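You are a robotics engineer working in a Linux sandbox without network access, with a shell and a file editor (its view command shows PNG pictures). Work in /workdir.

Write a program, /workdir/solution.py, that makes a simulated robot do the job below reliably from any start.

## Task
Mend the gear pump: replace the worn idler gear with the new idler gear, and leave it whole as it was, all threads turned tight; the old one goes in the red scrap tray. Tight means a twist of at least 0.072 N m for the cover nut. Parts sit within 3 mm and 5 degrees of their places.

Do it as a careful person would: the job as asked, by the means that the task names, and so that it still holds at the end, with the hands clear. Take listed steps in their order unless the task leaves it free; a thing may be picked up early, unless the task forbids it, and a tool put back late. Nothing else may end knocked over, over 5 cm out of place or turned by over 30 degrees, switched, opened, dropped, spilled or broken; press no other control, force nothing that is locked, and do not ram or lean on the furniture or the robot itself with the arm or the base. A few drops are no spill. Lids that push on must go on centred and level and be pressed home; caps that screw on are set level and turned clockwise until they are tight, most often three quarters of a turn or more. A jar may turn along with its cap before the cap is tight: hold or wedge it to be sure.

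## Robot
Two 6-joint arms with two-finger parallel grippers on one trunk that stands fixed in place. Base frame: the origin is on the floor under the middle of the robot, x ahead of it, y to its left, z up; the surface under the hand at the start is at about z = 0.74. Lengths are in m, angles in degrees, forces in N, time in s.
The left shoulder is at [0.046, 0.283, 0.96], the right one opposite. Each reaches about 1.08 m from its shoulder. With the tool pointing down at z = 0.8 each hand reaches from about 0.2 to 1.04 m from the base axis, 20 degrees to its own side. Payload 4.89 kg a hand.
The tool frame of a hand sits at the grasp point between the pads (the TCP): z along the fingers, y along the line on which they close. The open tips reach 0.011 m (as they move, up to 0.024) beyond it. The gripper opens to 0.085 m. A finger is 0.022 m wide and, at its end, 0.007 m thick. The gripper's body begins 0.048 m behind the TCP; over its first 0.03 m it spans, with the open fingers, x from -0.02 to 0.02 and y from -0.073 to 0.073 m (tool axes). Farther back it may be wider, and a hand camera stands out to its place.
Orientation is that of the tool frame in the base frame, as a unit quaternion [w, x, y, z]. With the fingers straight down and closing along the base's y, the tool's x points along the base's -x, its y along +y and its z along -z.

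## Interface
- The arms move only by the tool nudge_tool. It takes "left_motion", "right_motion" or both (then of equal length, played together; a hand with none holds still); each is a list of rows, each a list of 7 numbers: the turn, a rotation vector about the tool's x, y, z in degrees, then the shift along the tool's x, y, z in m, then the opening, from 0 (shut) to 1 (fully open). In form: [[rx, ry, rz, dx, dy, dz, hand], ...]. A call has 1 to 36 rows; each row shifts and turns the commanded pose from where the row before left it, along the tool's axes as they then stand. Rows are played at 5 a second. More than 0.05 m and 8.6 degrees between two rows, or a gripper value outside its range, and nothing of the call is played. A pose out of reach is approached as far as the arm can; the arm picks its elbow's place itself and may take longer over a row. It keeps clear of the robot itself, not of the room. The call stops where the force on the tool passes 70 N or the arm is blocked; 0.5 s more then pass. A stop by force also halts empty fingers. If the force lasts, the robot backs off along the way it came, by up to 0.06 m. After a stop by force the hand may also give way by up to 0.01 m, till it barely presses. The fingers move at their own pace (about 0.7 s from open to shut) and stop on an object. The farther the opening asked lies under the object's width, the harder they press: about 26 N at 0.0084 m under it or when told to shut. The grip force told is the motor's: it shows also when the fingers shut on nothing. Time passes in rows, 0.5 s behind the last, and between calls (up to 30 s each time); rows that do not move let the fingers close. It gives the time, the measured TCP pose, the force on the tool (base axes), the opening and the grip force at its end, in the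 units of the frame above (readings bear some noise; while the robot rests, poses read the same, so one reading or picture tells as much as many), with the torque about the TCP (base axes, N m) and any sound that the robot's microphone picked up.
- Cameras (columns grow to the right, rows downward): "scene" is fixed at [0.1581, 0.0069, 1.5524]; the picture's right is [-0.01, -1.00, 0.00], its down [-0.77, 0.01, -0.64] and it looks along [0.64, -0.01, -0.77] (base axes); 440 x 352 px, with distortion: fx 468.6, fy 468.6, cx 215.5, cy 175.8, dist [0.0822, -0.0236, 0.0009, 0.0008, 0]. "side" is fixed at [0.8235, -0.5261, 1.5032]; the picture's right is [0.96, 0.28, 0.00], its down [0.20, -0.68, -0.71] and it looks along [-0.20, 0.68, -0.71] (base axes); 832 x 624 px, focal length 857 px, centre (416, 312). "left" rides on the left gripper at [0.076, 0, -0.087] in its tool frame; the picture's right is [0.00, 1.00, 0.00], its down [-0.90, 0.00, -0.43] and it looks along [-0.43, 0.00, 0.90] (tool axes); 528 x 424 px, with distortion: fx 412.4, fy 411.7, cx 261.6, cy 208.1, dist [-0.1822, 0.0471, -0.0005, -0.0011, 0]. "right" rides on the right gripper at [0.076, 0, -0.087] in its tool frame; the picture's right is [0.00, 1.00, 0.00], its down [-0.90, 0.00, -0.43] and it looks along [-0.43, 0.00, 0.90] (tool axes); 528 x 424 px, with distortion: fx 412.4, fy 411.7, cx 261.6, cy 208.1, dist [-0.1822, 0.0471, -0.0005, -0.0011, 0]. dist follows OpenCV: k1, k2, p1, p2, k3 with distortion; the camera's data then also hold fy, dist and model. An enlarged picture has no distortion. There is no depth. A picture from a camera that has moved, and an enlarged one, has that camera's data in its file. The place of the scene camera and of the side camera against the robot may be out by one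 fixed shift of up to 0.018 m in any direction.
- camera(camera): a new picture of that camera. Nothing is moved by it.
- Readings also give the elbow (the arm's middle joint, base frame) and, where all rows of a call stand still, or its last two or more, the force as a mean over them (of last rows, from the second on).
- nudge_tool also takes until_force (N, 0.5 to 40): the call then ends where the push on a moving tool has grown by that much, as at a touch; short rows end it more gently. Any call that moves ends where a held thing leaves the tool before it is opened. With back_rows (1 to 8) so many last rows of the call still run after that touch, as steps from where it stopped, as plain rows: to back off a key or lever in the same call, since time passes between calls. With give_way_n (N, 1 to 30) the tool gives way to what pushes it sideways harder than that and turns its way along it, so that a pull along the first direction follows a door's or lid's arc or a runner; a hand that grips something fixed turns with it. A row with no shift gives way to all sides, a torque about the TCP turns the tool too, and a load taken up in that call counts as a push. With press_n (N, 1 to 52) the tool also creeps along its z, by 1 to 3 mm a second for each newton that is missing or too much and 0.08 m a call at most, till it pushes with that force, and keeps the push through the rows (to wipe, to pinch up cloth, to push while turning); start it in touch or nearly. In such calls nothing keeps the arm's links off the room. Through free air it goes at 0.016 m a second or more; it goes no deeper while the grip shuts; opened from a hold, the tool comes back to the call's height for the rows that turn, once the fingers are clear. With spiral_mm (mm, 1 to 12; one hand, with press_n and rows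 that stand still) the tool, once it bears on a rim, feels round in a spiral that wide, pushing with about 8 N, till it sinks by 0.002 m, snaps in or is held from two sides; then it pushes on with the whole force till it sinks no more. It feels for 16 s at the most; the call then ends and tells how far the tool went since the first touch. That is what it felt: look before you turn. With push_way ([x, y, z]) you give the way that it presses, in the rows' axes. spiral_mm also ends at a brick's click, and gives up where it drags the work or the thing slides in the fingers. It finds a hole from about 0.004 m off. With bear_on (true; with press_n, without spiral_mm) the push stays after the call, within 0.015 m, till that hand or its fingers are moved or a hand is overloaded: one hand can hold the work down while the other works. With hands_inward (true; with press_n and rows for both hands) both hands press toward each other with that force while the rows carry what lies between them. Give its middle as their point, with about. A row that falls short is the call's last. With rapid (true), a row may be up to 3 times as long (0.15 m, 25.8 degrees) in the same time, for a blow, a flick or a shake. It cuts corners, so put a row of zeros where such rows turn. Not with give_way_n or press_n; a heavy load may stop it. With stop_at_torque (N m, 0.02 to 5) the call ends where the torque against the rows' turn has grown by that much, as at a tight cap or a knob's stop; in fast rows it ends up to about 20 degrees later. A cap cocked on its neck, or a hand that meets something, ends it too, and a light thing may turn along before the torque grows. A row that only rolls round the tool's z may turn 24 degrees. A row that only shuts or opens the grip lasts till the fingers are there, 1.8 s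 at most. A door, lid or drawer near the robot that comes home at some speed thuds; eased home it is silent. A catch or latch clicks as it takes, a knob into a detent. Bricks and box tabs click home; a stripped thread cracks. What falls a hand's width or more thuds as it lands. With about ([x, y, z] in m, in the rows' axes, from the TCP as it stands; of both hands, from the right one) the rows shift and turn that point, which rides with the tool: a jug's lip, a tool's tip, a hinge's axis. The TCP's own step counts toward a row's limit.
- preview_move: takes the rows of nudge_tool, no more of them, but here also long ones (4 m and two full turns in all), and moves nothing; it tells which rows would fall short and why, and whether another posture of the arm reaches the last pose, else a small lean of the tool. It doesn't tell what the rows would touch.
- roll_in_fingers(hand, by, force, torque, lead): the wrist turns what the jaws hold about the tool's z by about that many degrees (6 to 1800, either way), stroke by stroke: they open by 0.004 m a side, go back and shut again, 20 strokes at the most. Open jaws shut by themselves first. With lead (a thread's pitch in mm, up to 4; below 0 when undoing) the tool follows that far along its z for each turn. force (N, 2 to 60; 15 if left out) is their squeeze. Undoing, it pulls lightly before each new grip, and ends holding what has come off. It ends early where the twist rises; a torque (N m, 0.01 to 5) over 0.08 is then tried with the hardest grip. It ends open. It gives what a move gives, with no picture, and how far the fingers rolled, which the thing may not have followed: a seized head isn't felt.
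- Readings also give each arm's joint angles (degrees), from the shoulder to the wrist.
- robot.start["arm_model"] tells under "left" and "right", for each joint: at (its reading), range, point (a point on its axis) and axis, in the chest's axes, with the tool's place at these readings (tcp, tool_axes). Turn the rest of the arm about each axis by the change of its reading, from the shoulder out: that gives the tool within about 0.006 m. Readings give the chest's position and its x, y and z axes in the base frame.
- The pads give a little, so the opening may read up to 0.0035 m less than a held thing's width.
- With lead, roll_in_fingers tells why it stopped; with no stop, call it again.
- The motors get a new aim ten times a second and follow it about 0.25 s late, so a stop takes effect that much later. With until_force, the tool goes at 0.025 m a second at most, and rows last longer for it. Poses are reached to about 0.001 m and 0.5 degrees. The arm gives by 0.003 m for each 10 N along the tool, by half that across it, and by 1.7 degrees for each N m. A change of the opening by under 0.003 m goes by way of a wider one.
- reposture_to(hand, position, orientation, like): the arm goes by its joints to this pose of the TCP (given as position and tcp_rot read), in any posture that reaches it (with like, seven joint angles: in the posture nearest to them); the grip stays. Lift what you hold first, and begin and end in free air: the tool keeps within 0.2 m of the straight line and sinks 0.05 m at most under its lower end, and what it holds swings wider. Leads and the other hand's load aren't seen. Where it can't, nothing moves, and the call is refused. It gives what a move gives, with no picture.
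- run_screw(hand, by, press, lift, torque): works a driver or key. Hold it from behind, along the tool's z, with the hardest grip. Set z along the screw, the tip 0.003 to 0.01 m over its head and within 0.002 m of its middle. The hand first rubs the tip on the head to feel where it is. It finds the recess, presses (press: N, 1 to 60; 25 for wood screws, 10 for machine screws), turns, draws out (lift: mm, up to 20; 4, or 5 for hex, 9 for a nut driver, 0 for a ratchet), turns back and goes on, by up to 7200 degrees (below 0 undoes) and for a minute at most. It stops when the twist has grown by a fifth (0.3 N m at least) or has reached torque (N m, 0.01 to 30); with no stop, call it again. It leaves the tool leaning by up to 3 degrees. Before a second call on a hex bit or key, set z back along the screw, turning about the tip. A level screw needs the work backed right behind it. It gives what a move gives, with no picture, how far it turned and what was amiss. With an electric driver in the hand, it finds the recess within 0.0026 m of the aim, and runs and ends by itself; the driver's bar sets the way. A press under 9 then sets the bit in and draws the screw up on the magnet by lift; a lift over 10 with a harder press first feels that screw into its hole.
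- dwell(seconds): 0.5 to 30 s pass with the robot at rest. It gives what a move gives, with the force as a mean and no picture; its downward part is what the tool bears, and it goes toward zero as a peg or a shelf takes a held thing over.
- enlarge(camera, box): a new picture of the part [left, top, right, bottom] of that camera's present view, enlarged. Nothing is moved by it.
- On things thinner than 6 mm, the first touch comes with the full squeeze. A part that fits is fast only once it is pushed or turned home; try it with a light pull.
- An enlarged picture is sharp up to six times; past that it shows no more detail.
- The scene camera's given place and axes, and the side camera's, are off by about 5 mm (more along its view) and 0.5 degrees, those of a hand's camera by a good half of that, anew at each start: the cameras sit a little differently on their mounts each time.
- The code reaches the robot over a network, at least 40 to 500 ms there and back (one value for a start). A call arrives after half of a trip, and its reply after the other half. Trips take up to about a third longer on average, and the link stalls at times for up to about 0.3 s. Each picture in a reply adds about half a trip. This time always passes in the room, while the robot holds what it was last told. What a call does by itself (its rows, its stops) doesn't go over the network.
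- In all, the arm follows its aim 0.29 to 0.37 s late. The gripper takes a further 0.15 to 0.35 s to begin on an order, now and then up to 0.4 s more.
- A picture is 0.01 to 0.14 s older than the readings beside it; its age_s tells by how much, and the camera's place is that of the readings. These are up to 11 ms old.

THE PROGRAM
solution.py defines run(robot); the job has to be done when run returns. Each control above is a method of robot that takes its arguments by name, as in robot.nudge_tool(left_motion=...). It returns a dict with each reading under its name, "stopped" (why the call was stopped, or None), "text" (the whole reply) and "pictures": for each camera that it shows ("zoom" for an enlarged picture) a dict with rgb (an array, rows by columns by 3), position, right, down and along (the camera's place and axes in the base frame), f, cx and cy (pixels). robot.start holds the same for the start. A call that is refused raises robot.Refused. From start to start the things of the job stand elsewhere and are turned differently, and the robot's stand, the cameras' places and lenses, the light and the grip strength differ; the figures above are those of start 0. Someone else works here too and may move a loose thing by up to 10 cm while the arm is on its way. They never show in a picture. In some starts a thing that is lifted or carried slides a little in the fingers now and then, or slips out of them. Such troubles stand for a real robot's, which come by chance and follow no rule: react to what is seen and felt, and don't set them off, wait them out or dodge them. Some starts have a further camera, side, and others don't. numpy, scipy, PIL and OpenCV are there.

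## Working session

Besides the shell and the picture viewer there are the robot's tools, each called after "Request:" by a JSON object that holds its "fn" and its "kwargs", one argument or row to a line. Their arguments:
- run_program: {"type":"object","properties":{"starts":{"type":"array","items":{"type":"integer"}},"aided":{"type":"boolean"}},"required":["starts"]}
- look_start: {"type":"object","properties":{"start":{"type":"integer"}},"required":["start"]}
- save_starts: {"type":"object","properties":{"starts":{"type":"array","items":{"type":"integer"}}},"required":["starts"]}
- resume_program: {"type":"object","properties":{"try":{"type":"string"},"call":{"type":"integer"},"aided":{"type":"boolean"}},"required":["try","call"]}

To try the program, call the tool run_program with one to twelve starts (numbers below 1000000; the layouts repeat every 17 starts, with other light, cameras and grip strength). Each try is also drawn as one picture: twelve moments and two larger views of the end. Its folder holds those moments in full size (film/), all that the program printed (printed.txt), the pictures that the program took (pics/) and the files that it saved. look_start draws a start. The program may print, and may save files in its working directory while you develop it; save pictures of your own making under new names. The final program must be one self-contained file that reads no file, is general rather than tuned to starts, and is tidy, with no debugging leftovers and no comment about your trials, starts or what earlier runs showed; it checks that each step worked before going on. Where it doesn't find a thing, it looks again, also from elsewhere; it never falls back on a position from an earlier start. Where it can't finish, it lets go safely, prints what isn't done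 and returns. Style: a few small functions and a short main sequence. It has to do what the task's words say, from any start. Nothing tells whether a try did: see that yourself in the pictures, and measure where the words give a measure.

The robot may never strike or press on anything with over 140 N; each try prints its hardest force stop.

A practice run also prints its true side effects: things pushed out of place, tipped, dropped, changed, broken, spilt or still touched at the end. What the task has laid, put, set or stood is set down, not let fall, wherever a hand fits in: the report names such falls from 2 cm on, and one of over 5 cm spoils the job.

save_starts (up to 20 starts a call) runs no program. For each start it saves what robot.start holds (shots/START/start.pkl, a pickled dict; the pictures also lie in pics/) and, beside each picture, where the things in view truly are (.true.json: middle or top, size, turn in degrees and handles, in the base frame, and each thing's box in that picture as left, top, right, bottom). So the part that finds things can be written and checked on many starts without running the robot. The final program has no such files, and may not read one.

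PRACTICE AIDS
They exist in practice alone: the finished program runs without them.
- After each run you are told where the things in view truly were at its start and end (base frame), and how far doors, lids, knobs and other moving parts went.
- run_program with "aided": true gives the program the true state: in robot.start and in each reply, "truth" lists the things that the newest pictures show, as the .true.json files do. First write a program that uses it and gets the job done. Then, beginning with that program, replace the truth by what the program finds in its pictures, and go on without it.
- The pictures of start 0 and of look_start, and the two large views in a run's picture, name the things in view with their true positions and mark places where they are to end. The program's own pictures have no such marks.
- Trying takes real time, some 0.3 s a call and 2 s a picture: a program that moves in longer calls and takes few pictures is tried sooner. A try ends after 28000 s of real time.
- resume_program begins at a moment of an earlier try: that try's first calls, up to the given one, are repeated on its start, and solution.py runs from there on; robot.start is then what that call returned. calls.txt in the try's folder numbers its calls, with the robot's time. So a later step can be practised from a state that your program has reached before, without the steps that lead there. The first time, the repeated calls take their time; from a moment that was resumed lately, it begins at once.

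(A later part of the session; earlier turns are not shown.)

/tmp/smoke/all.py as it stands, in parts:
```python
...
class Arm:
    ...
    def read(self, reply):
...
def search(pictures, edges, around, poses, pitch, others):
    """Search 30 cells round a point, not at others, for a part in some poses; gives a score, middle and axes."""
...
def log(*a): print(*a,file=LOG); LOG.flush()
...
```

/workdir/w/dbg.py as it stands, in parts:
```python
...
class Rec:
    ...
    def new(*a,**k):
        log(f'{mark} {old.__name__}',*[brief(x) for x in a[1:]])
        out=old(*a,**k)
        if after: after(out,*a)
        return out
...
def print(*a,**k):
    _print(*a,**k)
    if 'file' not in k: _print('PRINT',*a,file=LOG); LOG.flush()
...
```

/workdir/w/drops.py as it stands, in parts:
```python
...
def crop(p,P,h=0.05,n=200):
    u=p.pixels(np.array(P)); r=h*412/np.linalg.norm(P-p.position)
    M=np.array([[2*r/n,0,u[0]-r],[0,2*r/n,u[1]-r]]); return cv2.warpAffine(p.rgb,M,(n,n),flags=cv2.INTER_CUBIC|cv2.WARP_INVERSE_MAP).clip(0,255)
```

```bash
cd /workdir && sed -n 800,1193p solution.py
```

```text
            self.yaw = yaw_of(axes[:, 0])
        self.eye.learn(pictures[-1])
        return share > 0.4

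    def tell_gears_apart(self):
        """Look into the open pump: the rusty gear is the worn one, and the new one is to mesh with the other."""
        picture = self.eye.look(self.at(0, 0, BODY_TOP), 0.2, (0, 90, -90)[self.worn.failures % 3])
        drive, idler = sorted((self.at(x, 0, BODY_TOP - TEETH_TOP) for x in (-POCKET, POCKET)),
                              key=lambda foot: rust(picture, foot + TEETH_TOP * UP))
        if rust(picture, idler + TEETH_TOP * UP) < 0.15:
            raise Failed("no rusty gear is seen in the pump")
        phase = match(picture, GEAR, drive, 0.003, np.arange(36))[1]
        self.drive.belongs(drive, phase)
        self.worn.belongs(idler, self.yaw)
        self.new.belongs(idler, 2 * self.yaw + 18 - phase)
        in_block = self.pump + (BLOCK_TOP - SHAFT) * UP
        foot = max((match(wide, GEAR, in_block, 0.35, PHASES[::2]) for wide in self.first[:2]), key=lambda m: m[2])[0]
        self.new.middle, self.new.known = foot + self.new.half * UP, False
        self.new.haunts.append(self.new.middle)

    def floor(self, points):
        """What a thing comes to rest on below these points: the pump's top or the bench."""
        over_pump = (abs((points - self.pump) @ spin(self.yaw))[..., :2] < (0.052, 0.042)).all(axis=-1)
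        return points + (self.pump[2] + BODY_TOP * over_pump - points[..., 2])[..., None] * UP

    def changes(self, part):
        """Survey the bench again; gives the places where something of the part's size has turned up."""
        points, votes, views = self.floor(grid(self.pump, 250, 0.002)), 0, 0
        for now, then in zip(self.survey(), self.first):
            colours = [p.at(np.dstack([p.tint, np.log(p.light + 0.1)]), points + 0.01 * UP) for p in (now, then)]
            change = np.linalg.norm(colours[0] - colours[1], axis=2)
            plain = now.mask("bench", 0.08) + now.mask("red", 0.4) + now.mask("blue", 0.2)
            votes = votes + (change > 0.2) * (now.at(plain, points + 0.01 * UP, 1) < 0.5)
            views = views + np.isfinite(change)
        votes, size = votes / np.maximum(views, 1), part.radius / 0.002
        blobs = ndimage.gaussian_filter(votes, 0.7 * size) - ndimage.gaussian_filter(votes, 1.8 * size)
        blobs *= np.exp(-np.linalg.norm((points - part.middle)[..., :2], axis=2) / 0.4)
        blobs *= self.bench.open[self.bench.cells(points)].T
        return peaks(points + part.half * UP, blobs, 0.06, int(4 * size))

    def others(self, part):
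        """Where the other parts of the same kind are known to be."""
        return [other.middle for other in self.nuts + [self.drive, self.worn, self.new]
                if type(other) is type(part) and other is not part]

    def is_other(self, part, middle):
        return any(np.linalg.norm(middle - other) < 0.011 for other in self.others(part))

    def examine(self, part, around):
        """Look at a place from up to three sides; tells whether the part is there, and notes how it stands."""
        pictures = []
        for turn in (-60, 60, 150) if part.failures % 2 == 0 else (-130, 0, 110):
            pictures.append(self.eye.look(around, 0.2, turn))
            for earlier in pictures[:-1]:
                for middle, axes in part.see([earlier, pictures[-1]], around, self.others(part)):
                    if not self.is_other(part, middle):
                        part.middle, part.axes = middle, axes
                        return True
        return False

    def find(self, part):
        """Look for a part where it was last, then wherever the bench has changed, and where it stood at first."""
        if not part.known and not self.examine(part, part.middle):
            places = [place for place in self.changes(part) if not self.is_other(part, place)]
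            if not any(self.examine(part, place) for place in places[:3] + part.haunts + places[3:10]):
                raise Failed("it was not found")
        part.known = False

    def see_tray(self, pictures):
        """Note the middle of the tray's floor; gives points all over the tray's mouth."""
        points = grid(self.pump + 0.03 * UP, 250, 0.002)
        red = sum(picture.at(picture.mask("red", 0.45), points, 0) for picture in pictures) > 0.5
        red = largest(ndimage.binary_opening(red))
        if red.sum() < 700:
            raise Failed("the tray is not in sight")
        self.tray = at_height(points[filled(red)].mean(axis=0), self.pump[2] + TRAY_FLOOR)
        return points[filled(red)]

    def scrapped(self):
        """Look at the tray, wherever it stands now; tells whether the rusty gear is in it."""
        try:
            self.see_tray([self.eye.look(self.tray, 0.4)])
        except Failed:
            self.see_tray(self.survey())
        picture = self.eye.look(self.tray, 0.28)
        rusty = ndimage.minimum_filter(picture.mask("rust", 0.25), 5)
        return picture.at(rusty, self.see_tray([picture]), 0).sum() > 40


OVER = 0.116  # how high above the bench a part is carried
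BOSS_GAP = 0.0085  # fingertips that turn a nut stay this far above the cover, clear of its boss
NUT_OPENING = 0.022


def tcp_on(ledge, axes):
    """Where the TCP is when the fingertips stand on a point."""
    return ledge + 0.011 * abs(axes[2, 0]) * UP - TIP * axes[:, 2]


class Hand:
    """Takes parts, carries them, sets them down and turns them."""

    def __init__(self, scene):
        self.scene, self.arm, self.bench = scene, scene.eye.arm, scene.bench
        self.held, self.grasp = np.zeros(3), np.eye(3)  # the part's middle in the tool, and the tool's axes in the part

    def hindrance(self, part, tcp, axes, width):
        """What speaks against a pose at a part; 0 if the hand reaches it from above and has room there."""
        if not self.arm.reaches(at_height(tcp, CLEAR + 0.035), axes):
            return 1e5
        points = np.vstack([tcp + hand_points(width + 0.009) @ axes.T, self.arm.underside(tcp, axes)])
        if upright(part.axes) and part.ledge:  # over its own ledge the fingers have room
            points = points[np.linalg.norm((points - part.middle)[:, :2], axis=1) > part.radius + 0.012]
        return self.bench.clashes(points)

    def cramped(self, part, ledge, axes, width):
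        return self.hindrance(part, tcp_on(ledge, axes) + part.gap * UP, axes, width)

    def hold(self, part, axes, width, squeeze=0.0):
        self.arm.grip(squeeze)
        if abs(self.arm.width - width) > 0.0035:
            raise Failed("the fingers did not shut on it")
        if -1 in part.ends and part.axes[:, 2] @ axes[:, 2] > 0:
            part.axes = part.axes @ END_OVER_END
        self.held, self.grasp = (part.middle - self.arm.position) @ self.arm.axes * [1, 0, 1], part.axes.T @ axes
        self.arm.holding = True

    def take(self, part, ledge, axes, width):
        """Come down round a part, feel for the ledge beside it and grip it from just above that."""
        arm, tcp = self.arm, tcp_on(ledge, axes)
        near = tcp + max(0.04, width + 0.012) * UP
        high = at_height(tcp, max(CLEAR, near[2]))
        part.tried.append((ledge, axes))
        arm.rise(CLEAR)
        arm.move(high, axes, width + 0.009)
        arm.settle(high if self.hindrance(part, near, axes, width) else near, axes)
        early = arm.position[2] - tcp[2] if arm.feel(tcp[2] - 0.005, 3, 0.013) else 0
        if early > max(0.007, 0.4 * width):
            raise Failed("the fingers did not come down round it")
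        arm.move(tcp + (early + part.gap) * UP, axes)
        part.middle = part.middle + np.clip(early, -0.003, 0.003) * UP
        self.hold(part, axes, width)
        part.tried.pop()

    def lift(self, part):
        """Grip a part that has been found, and lift it free of what it sits in or on."""
        for seat in (nut.home for nut in self.scene.nuts):
            if isinstance(part, Nut) and upright(part.axes) and np.linalg.norm((part.middle - seat)[:2]) < 0.005:
                return self.unscrew(part, seat)
        self.bench.clear(part)
        self.take(part, *min(part.grips(), key=lambda grip: part.awkwardness(*grip) + self.cramped(part, *grip)))
        if self.arm.feel(self.arm.aim[2] + part.depth + 0.004, 16, 0):
            raise Failed("it sticks")

    def fetch(self, part):
        """Find a part and lift it upright, a nut with the fingers along it; till then it is set down anew."""
        for _ in range(5):
            self.scene.find(part)
            self.lift(part)
            in_line = self.grasp[2, 2] < -0.999 and abs(self.held[0]) < 0.003
            if upright(part.axes) and (in_line or not isinstance(part, Nut)):
                return
            self.park(part)
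        raise Failed("it does not stay upright")

    def carry(self, part, middle, axes):
        """Bring the held part to above a place, passing over the pump."""
        tcp = middle - axes @ self.held
        tcp[2] += self.scene.pump[2] + OVER + part.half - middle[2]
        self.arm.rise(tcp[2])
        self.arm.move(tcp, axes)

    def above(self, middle):
        """How far the held part is above a place."""
        return (self.arm.position + self.arm.axes @ self.held - middle)[2]

    def lower(self, middle, axes, start, slow=0.02):
        """Lower the held part, by feel from a start above a place, till it bears; gives how high that was."""
        self.arm.settle(middle + start * UP, axes, self.held)
        self.arm.feel(self.arm.aim[2] - start - 0.01, 6, slow)
        return self.above(middle)

    def let_go(self, part):
        arm = self.arm
        if arm.holding:
            part.middle, part.axes = arm.position + arm.axes @ self.held, arm.axes @ self.grasp.T
        arm.holding = False
        arm.grip(min(arm.width + 0.011, FULL_OPENING))

    def set_down(self, part, spot, axes):
        """Lower the held part onto a spot and let go; tells whether nothing was in the way."""
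        if self.lower(spot + part.rest * UP, axes, 0.045) > 0.011:
            return False
        self.let_go(part)
        return True

    def takeable(self, part):
        return any(part.awkwardness(*grip) < 1 and not self.cramped(part, *grip) for grip in part.grips())

    def free_spot(self, part):
        """A free place for the held part, upright if the grip allows that and else lying, and the tool's axes there."""
        stance, axis = spin(self.scene.yaw), part.axes[:, 2]
        if -self.grasp[2, 2] < np.cos(MOST_LEAN):
            stance = turn_by(unit(np.cross(UP, axis)) * (1.66 - np.arccos(axis[2]))) @ part.axes
        stances = sorted((spin(turn) @ stance for turn in range(0, 360, part.period)),
                         key=lambda axes: abs(wrap(yaw_and_lean(axes @ self.grasp)[0] - part.yaw)))
        for spot in self.bench.free_spots(part.size, self.arm.position):
            for part.axes in stances:
                part.middle, tool = spot + part.rest * UP, part.axes @ self.grasp
                tcp = part.middle - tool @ self.held
                if not self.hindrance(part, tcp, tool, self.arm.width + 0.004) and self.takeable(part):
                    return spot, tool
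        raise Failed("there is no free place for it")

    def park(self, part):
        """Set the held part down on the bench."""
        for _ in range(3):
            spot, axes = self.free_spot(part)
            self.carry(part, spot, axes)
            if self.set_down(part, spot, axes):
                return self.bench.occupy(part)
            self.bench.mark(spot, part.size, 0.05)
        raise Failed("it could not be set down")

    def insert(self, part, foot, phase):
        """Lower the held part to its place in the pump, and ease it in where it catches."""
        arm, middle, turn = self.arm, foot + part.half * UP, yaw_and_lean(self.grasp)[0]
        axes = spin(part.yaw + wrap(phase + turn - part.yaw, part.period) - turn) @ self.grasp
        self.carry(part, middle, axes)
        self.lower(middle, axes, part.depth + 0.01, np.inf)
        twists = [axes[2] * way * part.play / 3 for way in ([1] * 3 + [-1] * 6 + [1] * 3) * 2]
        wiggle = [[*twist, *(self.held - turn_by(np.radians(twist)) @ self.held), arm.opening] for twist in twists]
        for force, rows, options in ((5, wiggle, {"give_way_n": 2}), (8, arm.still(10), {"spiral_mm": 3}),
                                     (5, wiggle, {"give_way_n": 2})):
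            if self.above(middle) > min(part.depth / 2, 0.007):
                arm.press(force, rows, **options)
        if self.above(middle) > 0.009:
            raise Failed("it does not go in")

    def regrip(self, nut, seat, yaw, rise, squeeze):
        """Open, turn the hand to a yaw and grip a nut that stands a rise above its seat."""
        self.arm.holding = False
        nut.middle, nut.axes = seat + (rise + nut.half) * UP, spin(yaw)
        self.arm.move(seat + (TIP + max(BOSS_GAP, rise + nut.gap)) * UP, pointing_down(yaw), NUT_OPENING)
        self.hold(nut, pointing_down(yaw), nut.width, squeeze)

    def unscrew(self, nut, seat):
        """Turn a nut off its stud, stroke by stroke, till a light pull lifts it."""
        arm, rise = self.arm, max(nut.foot[2] - seat[2], 0)
        first, last = arm.heading(seat) - SWING, arm.heading(seat) + SWING
        yaw = first + 20 + wrap(yaw_of(nut.axes[:, 0]) - first - 20, 60)
        arm.rise(CLEAR)
        arm.move(at_height(seat, CLEAR), pointing_down(yaw), NUT_OPENING)
        while rise < 2 * THREAD:
            self.regrip(nut, seat, yaw, min(rise, THREAD), 0)
            rise += PITCH * (last - yaw) / 360
            ending = rise > THREAD - 0.0005
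            if ending:  # a light pull keeps the thread from taking again
                arm.feel(arm.aim[2] + 0.002, 15)
            arm.screw(yaw - last, 0)
            if ending and not arm.feel(arm.aim[2] + 0.008, 6):
                return
            yaw = first
        raise Failed("it did not come off")

    def give_up(self, part):
        """Lower what is still held till it bears on whatever is below, and let go."""
        if self.arm.holding:
            self.arm.feel(self.scene.pump[2], 6, 0)
        self.let_go(part)

    def free(self, part):
        """After a mishap: set a held part down unless it is fast, and open the fingers."""
        if self.arm.holding and not self.arm.feel(self.arm.aim[2] + 0.012, 10):
            self.park(part)
        else:
            self.let_go(part)


LIGHT_GRIP = 0.007  # the opening asked for while a nut is run down
SEATED, TIGHT = 0.11, 0.17  # twists in N m, as the wrist reads them


def take_off(hand, part):
    hand.fetch(part)
    hand.park(part)


def identify(hand, _):
    hand.scene.tell_gears_apart()


def scrap(hand, gear):
    """Set the worn gear down in the middle of the tray, which is looked at again on the way."""
    scene = hand.scene
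    if (gear.failures == 0 or gear.failures > 4) and scene.scrapped():
        return
    scene.find(gear)
    hand.lift(gear)
    axes = hand.arm.aim_axes
    for _ in range(3):
        aim = scene.tray
        hand.carry(gear, aim, axes)
        scene.see_tray([scene.eye.shoot()])
        if np.linalg.norm(scene.tray - aim) < 0.02:
            break
    if not hand.set_down(gear, scene.tray, axes) or not scene.scrapped():
        raise Failed("it is not in the tray")


def put_in(hand, part):
    """Set the gear or the cover in its place, and feel with the fingertips that it is home."""
    arm = hand.arm
    hand.fetch(part)
    hand.insert(part, part.home, part.phase)
    hand.let_go(part)
    home = tcp_on(part.home + part.ledge * UP, arm.axes)[2]
    arm.feel(home - 0.005, 6)
    if arm.position[2] > home + 0.004:
        raise Failed("it is not home")


def screw_on(hand, nut):
    """Start a nut on its stud, run it down till it seats, and tighten it."""
    arm = hand.arm
    hand.fetch(nut)
    hand.insert(nut, nut.home + THREAD * UP, nut.yaw)
    arm.move(arm.aim - 0.0015 * UP, pointing_down(nut.yaw), LIGHT_GRIP)
    rise = THREAD
    while arm.screw(2 * SWING, LIGHT_GRIP, 24 if rise > 0.002 else 8.5, stop_at_torque=SEATED):
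        if rise == THREAD and not arm.feel(arm.aim[2] + 0.006, 6):
            raise Failed("it did not take the thread")
        rise -= PITCH * 2 * SWING / 360
        if rise < -0.003:
            raise Failed("it does not get tight")
        hand.regrip(nut, nut.home, nut.yaw, rise, LIGHT_GRIP)
    if rise > 0.002:
        raise Failed("it binds before it is down")
    tighten(hand, nut)


def tighten(hand, nut):
    """Turn on in small steps with the hardest grip, till the twist is there or the flats force the fingers apart."""
    arm = hand.arm
    hand.regrip(nut, nut.home, arm.nearest_yaw(nut.home, yaw_and_lean(arm.axes)[0], 60), 0, 0)
    before, twist = arm.width, 0
    for _ in range(30):
        arm.screw(2, 0)
        if (twist + arm.twist) / 2 > TIGHT or arm.width > before + 0.0014:
            return hand.let_go(nut)
        twist = arm.twist
    raise Failed("it does not get tight")


def insist(hand, step, part):
    """Do a step; where it goes wrong, free the hand, find the part again and start the step anew."""
    for part.failures in range(8):
        try:
            if part.failures:
                hand.free(part)
            return step(hand, part)
        except Failed as trouble:
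            print(f"{step.__name__}, {part.name}: {trouble}")
            if isinstance(trouble, Dropped):
                part.middle = hand.scene.floor(hand.arm.position + hand.arm.axes @ hand.held) + part.half * UP
    raise Failed(f"{part.name} failed again and again")


def withdraw(hand, part):
    """Leave nothing in the hand, and take it up and away from the work."""
    for step in (hand.free, hand.give_up, lambda _: hand.arm.rise(CLEAR + 0.1)):
        try:
            step(part)
        except Failed as trouble:
            print(f"withdrawing: {trouble}")


def run(robot):
    try:
        scene = Scene(robot)
    except Failed as trouble:
        return print(f"Nothing is done: {trouble}.")
    hand = Hand(scene)
    steps = [(take_off, part) for part in scene.nuts + [scene.cover]]
    steps += [(identify, scene.worn), (scrap, scene.worn), (put_in, scene.new), (put_in, scene.cover)]
    steps += [(screw_on, nut) for nut in scene.nuts[::-1]] + [(scrap, scene.worn)]
    try:
        while steps:
            insist(hand, *steps[0])
            steps.pop(0)
        print("The pump is mended.")
    except Failed as trouble:
        print(f"Stopped: {trouble}. Not done:", "; ".join(f"{step.__name__}, {part.name}" for step, part in steps))
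    withdraw(hand, steps[0][1] if steps else scene.worn)
```

```bash
cd /workdir && cat w/exp_loose.py; ls runs | tail -30; cat w/sub.py
```

```text
import pickle
def run(robot):
    s0 = pickle.load(open("/workdir/shots/0/start.pkl", "rb"))
    now = dict(robot.start)
    robot.start = s0; arm = Arm(robot, SIDE); arm.read(now); arm.aim, arm.aim_axes = arm.position, arm.axes
    def true_yaw(seat):
        T = [t for t in robot.camera(camera=SIDE).get("truth") or [] if "nut" in t["name"] and np.linalg.norm((np.array(t["centre"]) - seat)[:2]) < 0.01]
        return T[0]["yaw"] if T else np.nan
    def twist():
        T = []
        for _ in range(6):
            arm.play(arm.still()); T.append(arm.twist)
        return np.mean(T)
    for (x, y, yaw), way in zip(NUTS, WAYS):
        seat = np.array([x, y, 0.826]); axes = pointing_down(arm.nearest_yaw(seat, yaw + 30, 60))
        arm.rise(0.885); arm.move(at_height(seat, 0.885), axes, 0.022); arm.settle(seat + (TIP + 0.0085) * UP, axes); arm.grip(0)
        T = [f"{true_yaw(seat)-yaw:.0f}:{twist():.3f}"]
        for _ in range(10):
            arm.screw(way, 0); T.append(f"{true_yaw(seat)-yaw:.0f}:{twist():.3f}")
        arm.grip(0.022); print(way, " ".join(T))
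    arm.rise(0.95)
027_start509
027_start510
027_start511
028_start112
028_start113
028_start114
028_start115
028_start116
028_start117
028_start118
028_start119
028_start120
028_start121
028_start122
028_start123
029_start124
029_start125
029_start126
029_start127
029_start128
029_start129
029_start130
029_start131
029_start132
029_start133
029_start134
029_start135
030_start127
031_start127
032_start127
def sub(f,a,b):
    s=open(f).read(); assert s.count(a)==1,(f,a,s.count(a)); open(f,'w').write(s.replace(a,b))
A='src/10_arm.py'; I='src/20_picture.py'; P='src/30_parts.py'; S='src/40_scene.py'; H='src/50_hand.py'; J='src/60_job.py'
```

```bash
cd /workdir && ls runs/029_start127 | head -30; ls runs/029_start127/film | head -20; tail -45 runs/029_start127/calls.txt | cut -c1-260; ls w | head -150; ls runs/*.png 2>/dev/null | tail
```

```text
calls.txt
film
film.png
pics
printed.txt
solution.py
00_0s.png
01_43s.png
02_76s.png
03_125s.png
04_184s.png
05_234s.png
06_333s.png
07_419s.png
08_581s.png
09_810s.png
10_900s.png
11_1020s.png
376 911.7 s nudge_tool
377 913.5 s nudge_tool
378 917.3 s nudge_tool
379 918.6 s nudge_tool
380 920.0 s nudge_tool
381 921.4 s nudge_tool
382 923.2 s nudge_tool
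383 925.8 s nudge_tool
384 927.1 s nudge_tool
385 928.5 s nudge_tool
386 931.6 s nudge_tool
387 933.3 s nudge_tool
388 936.7 s nudge_tool
389 938.7 s nudge_tool
390 943.3 s nudge_tool
391 944.7 s nudge_tool
392 948.0 s nudge_tool
393 952.6 s nudge_tool
394 954.0 s nudge_tool
395 957.4 s nudge_tool
396 961.9 s nudge_tool
397 963.3 s nudge_tool
398 966.7 s nudge_tool
399 971.2 s nudge_tool
400 972.8 s nudge_tool
401 976.1 s nudge_tool
402 980.7 s nudge_tool
403 982.2 s nudge_tool
404 991.1 s nudge_tool
405 996.5 s nudge_tool
406 998.5 s nudge_tool
407 1000.8 s nudge_tool
408 1003.7 s nudge_tool
409 1005.1 s nudge_tool
410 1006.0 s nudge_tool
411 1007.0 s nudge_tool
412 1008.0 s nudge_tool
413 1009.0 s nudge_tool
414 1010.3 s nudge_tool
415 1011.7 s nudge_tool
416 1015.6 s nudge_tool
417 1015.8 s camera
418 1017.9 s nudge_tool
419 1018.0 s camera
420 1019.7 s nudge_tool
20_lenient.py
all.py
c1.py
ctx.sh
d1.py
d2.py
data.py
dbg.py
dbg_v1.py
drops.py
dry.py
e1.py
e10.py
e11.py
e2.py
e3.py
e4.py
e5.py
e6.py
e7.py
e8.py
e9.py
exp_loose.py
exp_nut.py
final_v7.py
g3.py
lg.sh
lib0.py
m.png
m2.png
maps.py
model.py
mont.py
mounts.pkl
nutdrops.pkl
o_gear.txt
pics.py
prov.py
r1.py
raw.py
scenes.png
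smoke.py
src_v1
src_v2
src_v3
src_v4
src_v5
src_v6
src_v7
sub.py
summ.py
t30.py
t31.py
t32.py
t33.py
t34.py
t35.py
t36.py
t37.py
t38.py
t39.py
t39a.txt
t39b.txt
t40.py
t41.py
t42.py
t43.py
t44.py
t45.py
t46.py
t47.py
t_bench.py
t_cal.py
t_cal2.py
t_ch.py
t_fit.py
t_n2.py
t_n3.py
t_n4.py
t_n5.py
t_nut.py
t_rough.py
t_see.py
t_spot.py
t_x.py
v1.py
view.py
```

```bash
cd /workdir && python -c "
from PIL import Image
import glob
im=Image.open('runs/029_start127/film.png'); print(im.size)
ims=[Image.open(f).convert('RGB') for f in sorted(glob.glob('runs/029_start*/film/11_*.png'))]
print(ims[0].size)
"; cat w/lg.sh; cat w/dbg.py | head -60
```

```text
(1280, 1000)
(640, 400)
#!/bin/bash
# lg.sh run pattern lines [skip]
grep -A"$3" -m1 "$2" runs/$1/log.txt | sed "s/'stops so far[^']*',\? \?//; s/np.float64(\([-0-9.]*\))/\1/g; s/^ *//; s/ g=[0-9.]*//; s/ T=[-0-9.]*//; s/\[\] *$//" | cut -c1-175


# ---------------- debugging harness (not part of the final program) ----------------
import pickle, traceback, sys
np.set_printoptions(precision=4, suppress=True, linewidth=200)
LOG=open('log.txt','w')
def log(*a): print(*a,file=LOG); LOG.flush()
def mm(v): return (np.asarray(v)*1000).round(1)
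class Rec:
    def __init__(s,robot): s.robot=robot; s.start=robot.start; s.Refused=robot.Refused; s.truth={}; s.t=0; s.n=0; s.last=[]; s.upd(robot.start)
    def upd(s,r):
        s.fresh=r.get('truth') or []
        if s.fresh: s.last=s.fresh
    def __getattr__(s,n):
        def f(**kw):
            r=getattr(s.robot,n)(**kw); s.upd(r); s.t=r.get('time_s',s.t); s.n+=1
            x=[l for l in r['text'].split('\n') if not l.startswith(('left','right','chest','time','taken')) and 'times;' not in l and 'as much as was asked' not in l]
            x=[l.replace('; the commanded pose is now the measured one','')[:150] for l in x]
            if n!='camera':
                side='left' if 'left_motion' in kw or kw.get('hand')=='left' else 'right'
                R=Rotation.from_quat(np.roll(r[side+'_tcp_rot'],-1)).as_matrix(); yw,ln=yaw_and_lean(R)
                log(f"      #{s.n} t={s.t} n={len(kw.get(side+'_motion',[]))} p={mm(r[side+'_position'])} yaw={yw:.1f} lean={np.degrees(ln[:2]).round(1)} w={r[side+'_gripper_width']*1000:.1f} g={r[side+'_finger_force']} F={r.get(side+'_mean force',r[side+'_wrist_force'])} T={r[side+'_ft_torque'][2]}",{k:v for k,v in kw.items() if 'motion' not in k and k!='push_way'} or '',x or '')
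            if any('heard' in l or 'left the tool' in l for l in x): log('!!!',s.t,x)
            return r
        return f
def brief(x):
    if isinstance(x,Part): return x.name
    if isinstance(x,np.ndarray) and x.shape==(3,): return mm(x)
    if isinstance(x,np.ndarray) and x.shape==(3,3): y,l=yaw_and_lean(x); return f'<{y:.0f} {np.degrees(np.linalg.norm(l)):.0f}>'
    if isinstance(x,(np.ndarray,list,Hand)) or callable(x): return ''
    if isinstance(x,(float,np.floating)): return round(float(x),4)
    return x
def wrapped(old,after=None,mark='>'):
    def new(*a,**k):
        log(f'{mark} {old.__name__}',*[brief(x) for x in a[1:]])
        out=old(*a,**k)
        if after: after(out,*a)
        return out
    new.__name__=old.__name__
    return new
def wrap_method(cls,name,after=None): setattr(cls,name,wrapped(getattr(cls,name),after,'  >'))
SHOTS=[]; STATE={}
_shoot=Eye.shoot
def shoot(self):
    p=_shoot(self); r=self.arm.robot
    SHOTS.append(dict(n=r.n,t=r.t,position=p.position,axes=p.axes,tcp=self.arm.position,tool=self.arm.axes,width=self.arm.width,truth=r.fresh)); log(f'      #{r.n} picture {len(SHOTS)-1}')
    return p
Eye.shoot=shoot
def near(robot,part):
    word={Nut:'nut',Cover:'pump cover',Gear:'idler'}[type(part)]; P=part.middle
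    T=[t for t in robot.last if 'centre' in t and word in t['name']]
    mine=f"mine {mm(P)} tilt {np.degrees(np.arccos(np.clip(part.axes[2,2],-1,1))):.0f} yaw {yaw_of(part.axes[:,0]):.0f}"
    if not T: return mine
    t=min(T,key=lambda t:np.linalg.norm((np.array(t['centre'])-P)[:2])); return f"{mine} | {t['name']} est-true {mm(P-np.array(t['centre']))} yaw {t['yaw']} tilt {t['tilt']}"
wrap_method(Scene,'examine',lambda out,s,part,around: log('  = examined',out,near(s.eye.arm.robot,part)))
wrap_method(Scene,'changes',lambda out,s,part: log('  = changes',[list(mm((p-s.pump)@spin(s.yaw))[:2].round()) for p in out[:8]]))
wrap_method(Scene,'scrapped',lambda out,s: log('  = scrapped',out,mm(s.tray)))
wrap_method(Scene,'measure',lambda out,s,p: (log('  = pump',mm(s.pump),s.yaw),STATE.update(pump=s.pump,yaw=s.yaw)))
wrap_method(Scene,'tell_gears_apart',lambda out,s: log('  = gears',mm(s.worn.home),s.drive.phase,s.new.phase,near(s.eye.arm.robot,s.new)))
wrap_method(Hand,'lower',lambda out,*a: log('  = bore at',mm(out)))
```

View /workdir/runs/029_start127/film.png

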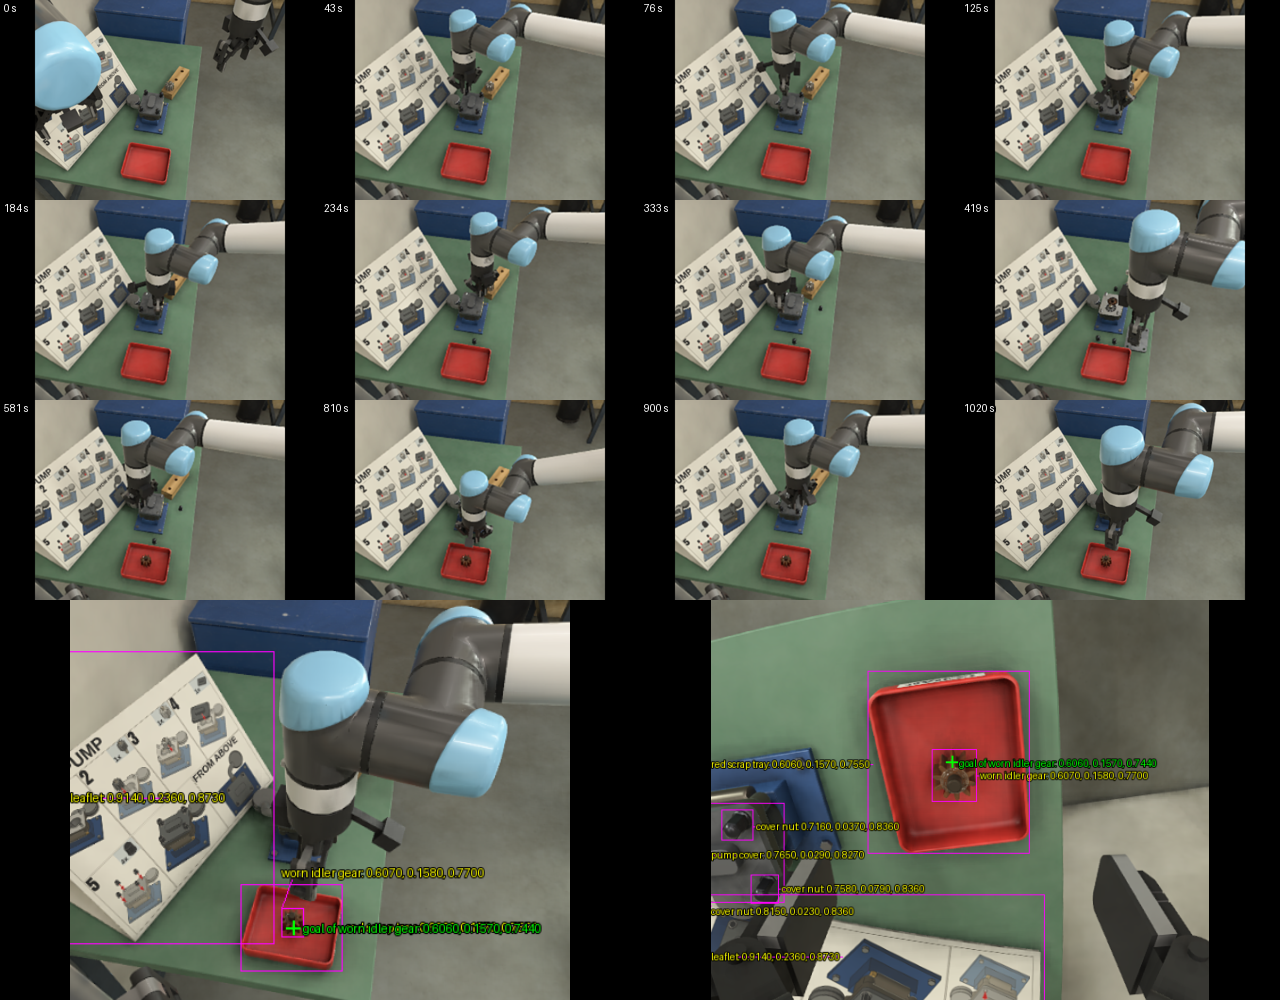

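```bash
cd /workdir && python -c "
from PIL import Image, ImageDraw
import glob
fs=sorted(glob.glob('runs/029_start*/film.png'))
W,H=500,400
m=Image.new('RGB',(W*4,H*3))
for k,f in enumerate(fs):
    im=Image.open(f).convert('RGB').crop((711,600,1211,1000))
    ImageDraw.Draw(im).text((5,5),f.split('/')[1],fill=(255,255,255))
    m.paste(im,(W*(k%4),H*(k//4)))
m.save('w/m.png')
"; sed -n 60,120p w/dbg.py
```

```text
wrap_method(Hand,'lower',lambda out,*a: log('  = bore at',mm(out)))
wrap_method(Hand,'hold',lambda out,s,*a: log('  = held',mm(s.held)))
wrap_method(Hand,'insert',lambda out,s,part,foot,ph: log('  = inserted',mm(s.above(foot+part.half*UP))))
for _n in ('take','carry','let_go','park','unscrew','free','set_down'): wrap_method(Hand,_n)
for _n in ('take_off','identify','scrap','put_in','screw_on','tighten'): globals()[_n]=wrapped(globals()[_n],None,'>>')
_print=print
def print(*a,**k):
    _print(*a,**k)
    if 'file' not in k: _print('PRINT',*a,file=LOG); LOG.flush()
def debug(main):
    def run(robot):
        robot=Rec(robot)
        try: main(robot)
        except Exception: log(traceback.format_exc()); _print(traceback.format_exc()[-700:])
        finally:
            pickle.dump(dict(shots=SHOTS,**STATE),open('shots.pkl','wb')); _print('ended at',robot.t,'s, calls',robot.n)
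    return run
run=debug(run)
```

View /workdir/w/m.png

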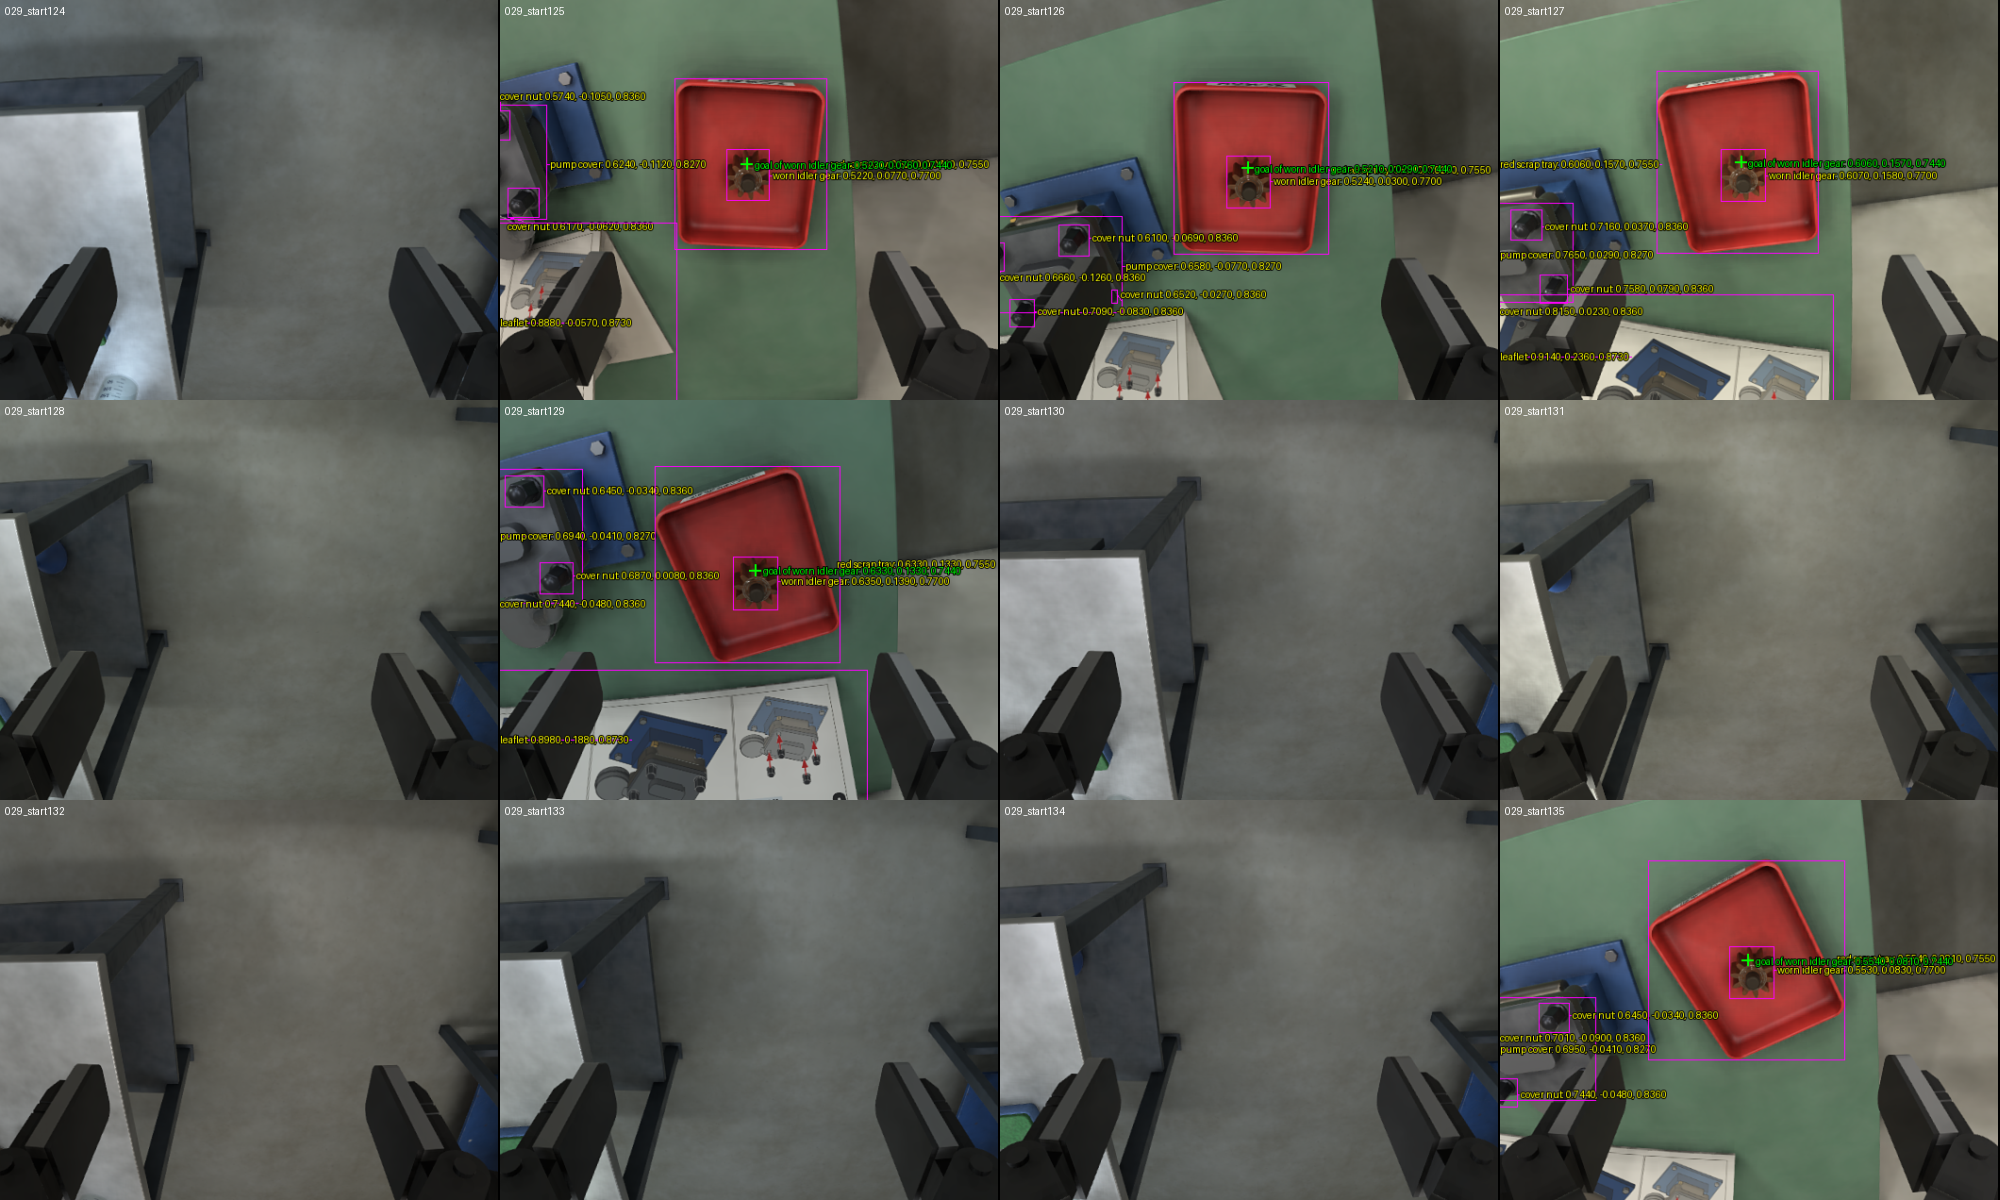

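```bash
cd /workdir && python -c "
from PIL import Image, ImageDraw
import glob
fs=[f'runs/029_start{n}' for n in (124,128,130,131,132,133,134)]
W,H=440,353
m=Image.new('RGB',(W*4,H*2))
for k,f in enumerate(fs):
    p=sorted(glob.glob(f+'/pics/*left*.png'))[-2]
    im=Image.open(p).convert('RGB').resize((W,H))
    ImageDraw.Draw(im).text((5,5),f.split('/')[1],fill=(255,255,255))
    m.paste(im,(W*(k%4),H*(k//4)))
m.save('w/m.png')
"; ls runs/*/log.txt | tail -30; for r in $(ls -d runs/024_* runs/023_* 2>/dev/null| head -4); do echo $r; grep -A14 ">> tighten" $r/log.txt | grep -o "yaw=[-0-9.]* .* T=[-0-9.]*\|>> tighten\|let_go" | sed 's/lean=[^w]*//; s/F=.*\]//' | head -60; done | head -90
```

```text
runs/021_start69/log.txt
runs/021_start70/log.txt
runs/021_start71/log.txt
runs/021_start72/log.txt
runs/021_start73/log.txt
runs/022_start63/log.txt
runs/022_start65/log.txt
runs/022_start67/log.txt
runs/022_start68/log.txt
runs/022_start74/log.txt
runs/022_start75/log.txt
runs/022_start76/log.txt
runs/022_start77/log.txt
runs/022_start78/log.txt
runs/022_start79/log.txt
runs/022_start80/log.txt
runs/022_start81/log.txt
runs/026_start109/log.txt
runs/027_start109/log.txt
runs/027_start501/log.txt
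runs/027_start502/log.txt
runs/027_start503/log.txt
runs/027_start504/log.txt
runs/027_start505/log.txt
runs/027_start506/log.txt
runs/027_start507/log.txt
runs/027_start508/log.txt
runs/027_start509/log.txt
runs/027_start510/log.txt
runs/027_start511/log.txt
runs/023_start79
runs/024_start79grep: runs/023_start79/log.txt: No such file or directory
grep: runs/024_start79/log.txt: No such file or directory
```

View /workdir/w/m.png

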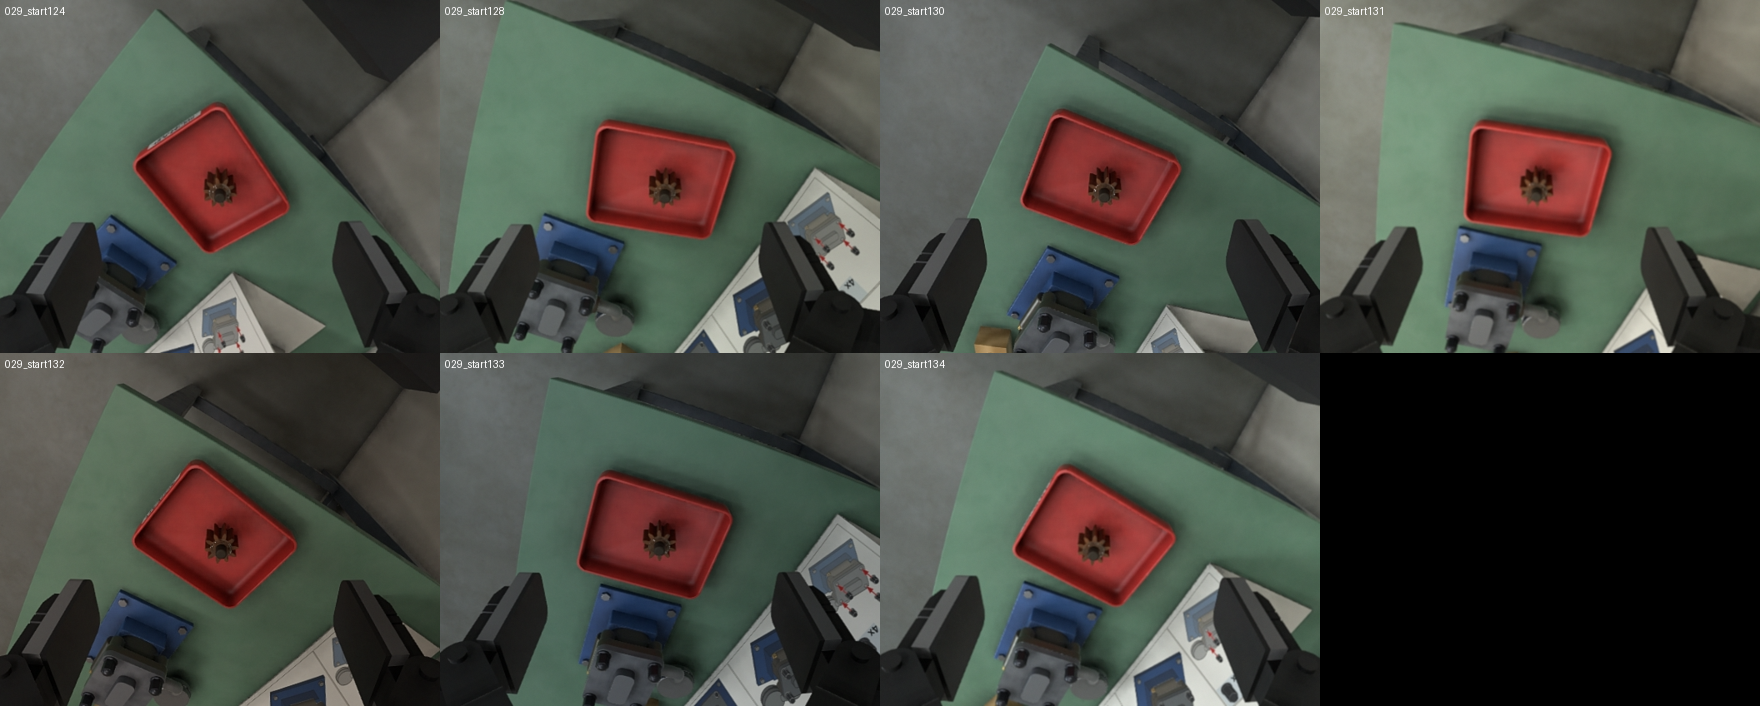

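```bash
cd /workdir && cat > w/t48.py <<'E'
import glob,re,numpy as np
rows=[]
for f in sorted(glob.glob('runs/02[012]_*/log.txt')):
    L=open(f).read().split('\n')
    for i,l in enumerate(L):
        if l.startswith('>> tighten'):
            seq=[]; started=False
            for m in L[i+1:i+60]:
                if '= held' in m: started=True; w0=last; continue
                if 'let_go' in m or m.startswith('>>') or 'PRINT' in m: break
                g=re.search(r' w=([0-9.]+) g=([0-9.]+) .* T=([-0-9.]+)',m)
                if g:
                    last=tuple(map(float,g.groups()))
                    if started: seq.append(last)
            if seq: rows.append((f.split('/')[1],w0,seq))
for n,w0,seq in rows:
    print(n,f'g={seq[-1][1]:4.1f} w0={w0[0]} dw={seq[-1][0]-w0[0]:.1f}',' '.join(f'{100*s[2]:.0f}' for s in [w0]+seq))
E
python w/t48.py | awk 'NR%1==0' | cut -c1-110 | tail -92
```

```text
(no output)
```

```bash
cd /workdir && grep -c "tighten" runs/022_*/log.txt; grep -A22 -m1 "tighten" runs/022_start79/log.txt | cut -c1-200; diff <(sed -n '/^def tighten/,/^def insist/p' runs/022_start79/solution.py) <(sed -n '/^def tighten/,/^def insist/p' solution.py)
```

```text
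runs/022_start63/log.txt:0
runs/022_start65/log.txt:0
runs/022_start67/log.txt:0
runs/022_start68/log.txt:0
runs/022_start74/log.txt:0
runs/022_start75/log.txt:0
runs/022_start76/log.txt:0
runs/022_start77/log.txt:0
runs/022_start78/log.txt:0
runs/022_start79/log.txt:0
runs/022_start80/log.txt:0
runs/022_start81/log.txt:0
```

```bash
cd /workdir && grep -A45 -m1 ">> screw_on" runs/022_start79/log.txt | tail -5 | cut -c1-200; awk '/>> screw_on/{n++} n==1' runs/022_start79/log.txt | tail -24 | cut -c1-220; grep -n "tighten" runs/022_start79/solution.py
```

```text
  = examined True mine [734.5 598.9 749.1] tilt 0 yaw 0 | cover nut est-true [ 0.5 -0.1 -0.9] yaw -89.0 tilt 0
  > take nut 3 [734.5 598.9 739.1] <180 0> 0.013
      #589 t=1490.3 n=8 p=[734.8 598.5 885.1] yaw=179.8 lean=[-0.2 -0.2] w=22.2 g=0.1 F=[0.1, 0.12, -0.02] T=0.0  
      #590 t=1492.0 n=5 p=[734.8 598.7 802.8] yaw=-179.7 lean=[0.1 0.2] w=22.2 g=0.1 F=[0.21, -0.08, -0.49] T=0.0  
      #591 t=1495.6 n=17 p=[733.9 599.3 764.1] yaw=-179.8 lean=[0.1 0.1] w=22.2 g=0.1 F=[-0.2, -0.5, 0.7] T=0.01 {'until_force': 3} 
      #568 t=1449.0 n=5 p=[499.7 575.5 802.8] yaw=0.2 lean=[-0.1 -0.1] w=22.2 g=0.1 F=[0.36, 0.13, -0.35] T=0.01  
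      #569 t=1452.6 n=17 p=[499.6 576.1 764. ] yaw=0.2 lean=[-0.1 -0.1] w=22.2 g=0.0 F=[0.4, -1.2, 0.6] T=-0.02 {'until_force': 3} 
      #570 t=1453.9 n=3 p=[499.4 575.9 766.6] yaw=-0.2 lean=[0.1 0.2] w=22.2 g=0.0 F=[0.06, 0.09, 0.3] T=0.0  
  > hold nut 4 <0 0> 0.013
      #571 t=1455.2 n=1 p=[499.4 575.9 766.6] yaw=-0.2 lean=[0.1 0.2] w=13.1 g=30.9 F=[0.02, -0.3, 0.12] T=-0.01  
  = held [-0.4 -0.  16.4]
      #572 t=1456.5 n=3 p=[499.7 575.9 775.6] yaw=-0.2 lean=[0.1 0.2] w=13.1 g=31.0 F=[-0.1, -0.3, 0.7] T=0.0 {'until_force': 16} 
  > insert nut 4 [580.  541.8 832.7] 177.7064
  > carry nut 4 [580.  541.8 842.7] <178 0>
      #573 t=1458.2 n=5 p=[498.9 575.2 881.8] yaw=-0.2 lean=[0.1 0.2] w=13.1 g=30.7 F=[-0.51, -0.42, 0.13] T=-0.02  
      #574 t=1461.3 n=12 p=[581.  541.9 882.1] yaw=177.5 lean=[0.  0.1] w=13.1 g=30.3 F=[-0.02, -0.17, -0.37] T=0.0  
  > lower [580.  541.8 842.7] <178 0> 0.015 inf
      #575 t=1462.6 n=3 p=[581.1 541.8 874. ] yaw=178.1 lean=[ 0. -0.] w=13.1 g=31.1 F=[0.37, 0.03, -0.16] T=-0.01  
      #576 t=1464.0 n=3 p=[581.1 541.8 874. ] yaw=177.5 lean=[ 0. -0.] w=13.1 g=30.9 F=[-0.09, -0.17, 0.17] T=0.02  
      #577 t=1465.2 n=3 p=[580.1 541.1 874.1] yaw=177.5 lean=[ 0. -0.] w=13.1 g=31.3 F=[-0.16, -0.29, -0.39] T=-0.01  
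      #578 t=1466.5 n=3 p=[580.5 542.1 873.8] yaw=178.1 lean=[ 0. -0.] w=13.1 g=30.1 F=[0.04, -0.03, -0.05] T=0.0  
      #579 t=1469.5 n=17 p=[580.5 542.  859.2] yaw=178.1 lean=[ 0. -0.] w=13.1 g=30.6 F=[-0.5, -0.6, 0.1] T=0.02 {'until_force': 6} 
  = bore at 0.1
  = inserted 0.1
      #580 t=1471.0 n=4 p=[580.5 542.  859.2] yaw=178.1 lean=[-0.1  0. ] w=13.1 g=19.3 F=[-0.32, 0.1, 2.59] T=-0.02  
      #581 t=1474.5 n=13 p=[580.4 542.3 858. ] yaw=-122.6 lean=[0.1 0.1] w=13.1 g=19.1 F=[-0.5, -1.1, 4.2] T=0.0 {'stop_at_torque': 0.11} 
      #582 t=1476.2 n=5 p=[580.4 542.3 858. ] yaw=-122.4 lean=[ 0. -0.] w=13.1 g=19.1 F=[0.0, 0.0, -0.7] T=-0.03 {'until_force': 6} 
  > let_go nut 4
      #583 t=1477.5 n=1 p=[580.4 542.3 858. ] yaw=-122.4 lean=[ 0. -0.] w=24.3 g=0.0 F=[-0.06, -0.17, -0.08] T=-0.04  
1107:    """Start a nut on its stud, run it down till it seats, and tighten it."""
1122:    tighten(hand, nut)
1125:def tighten(hand, nut):
1241:for _n in ('take_off','identify','scrap','put_in','screw_on','tighten'): globals()[_n]=wrapped(globals()[_n],None,'>>')
```

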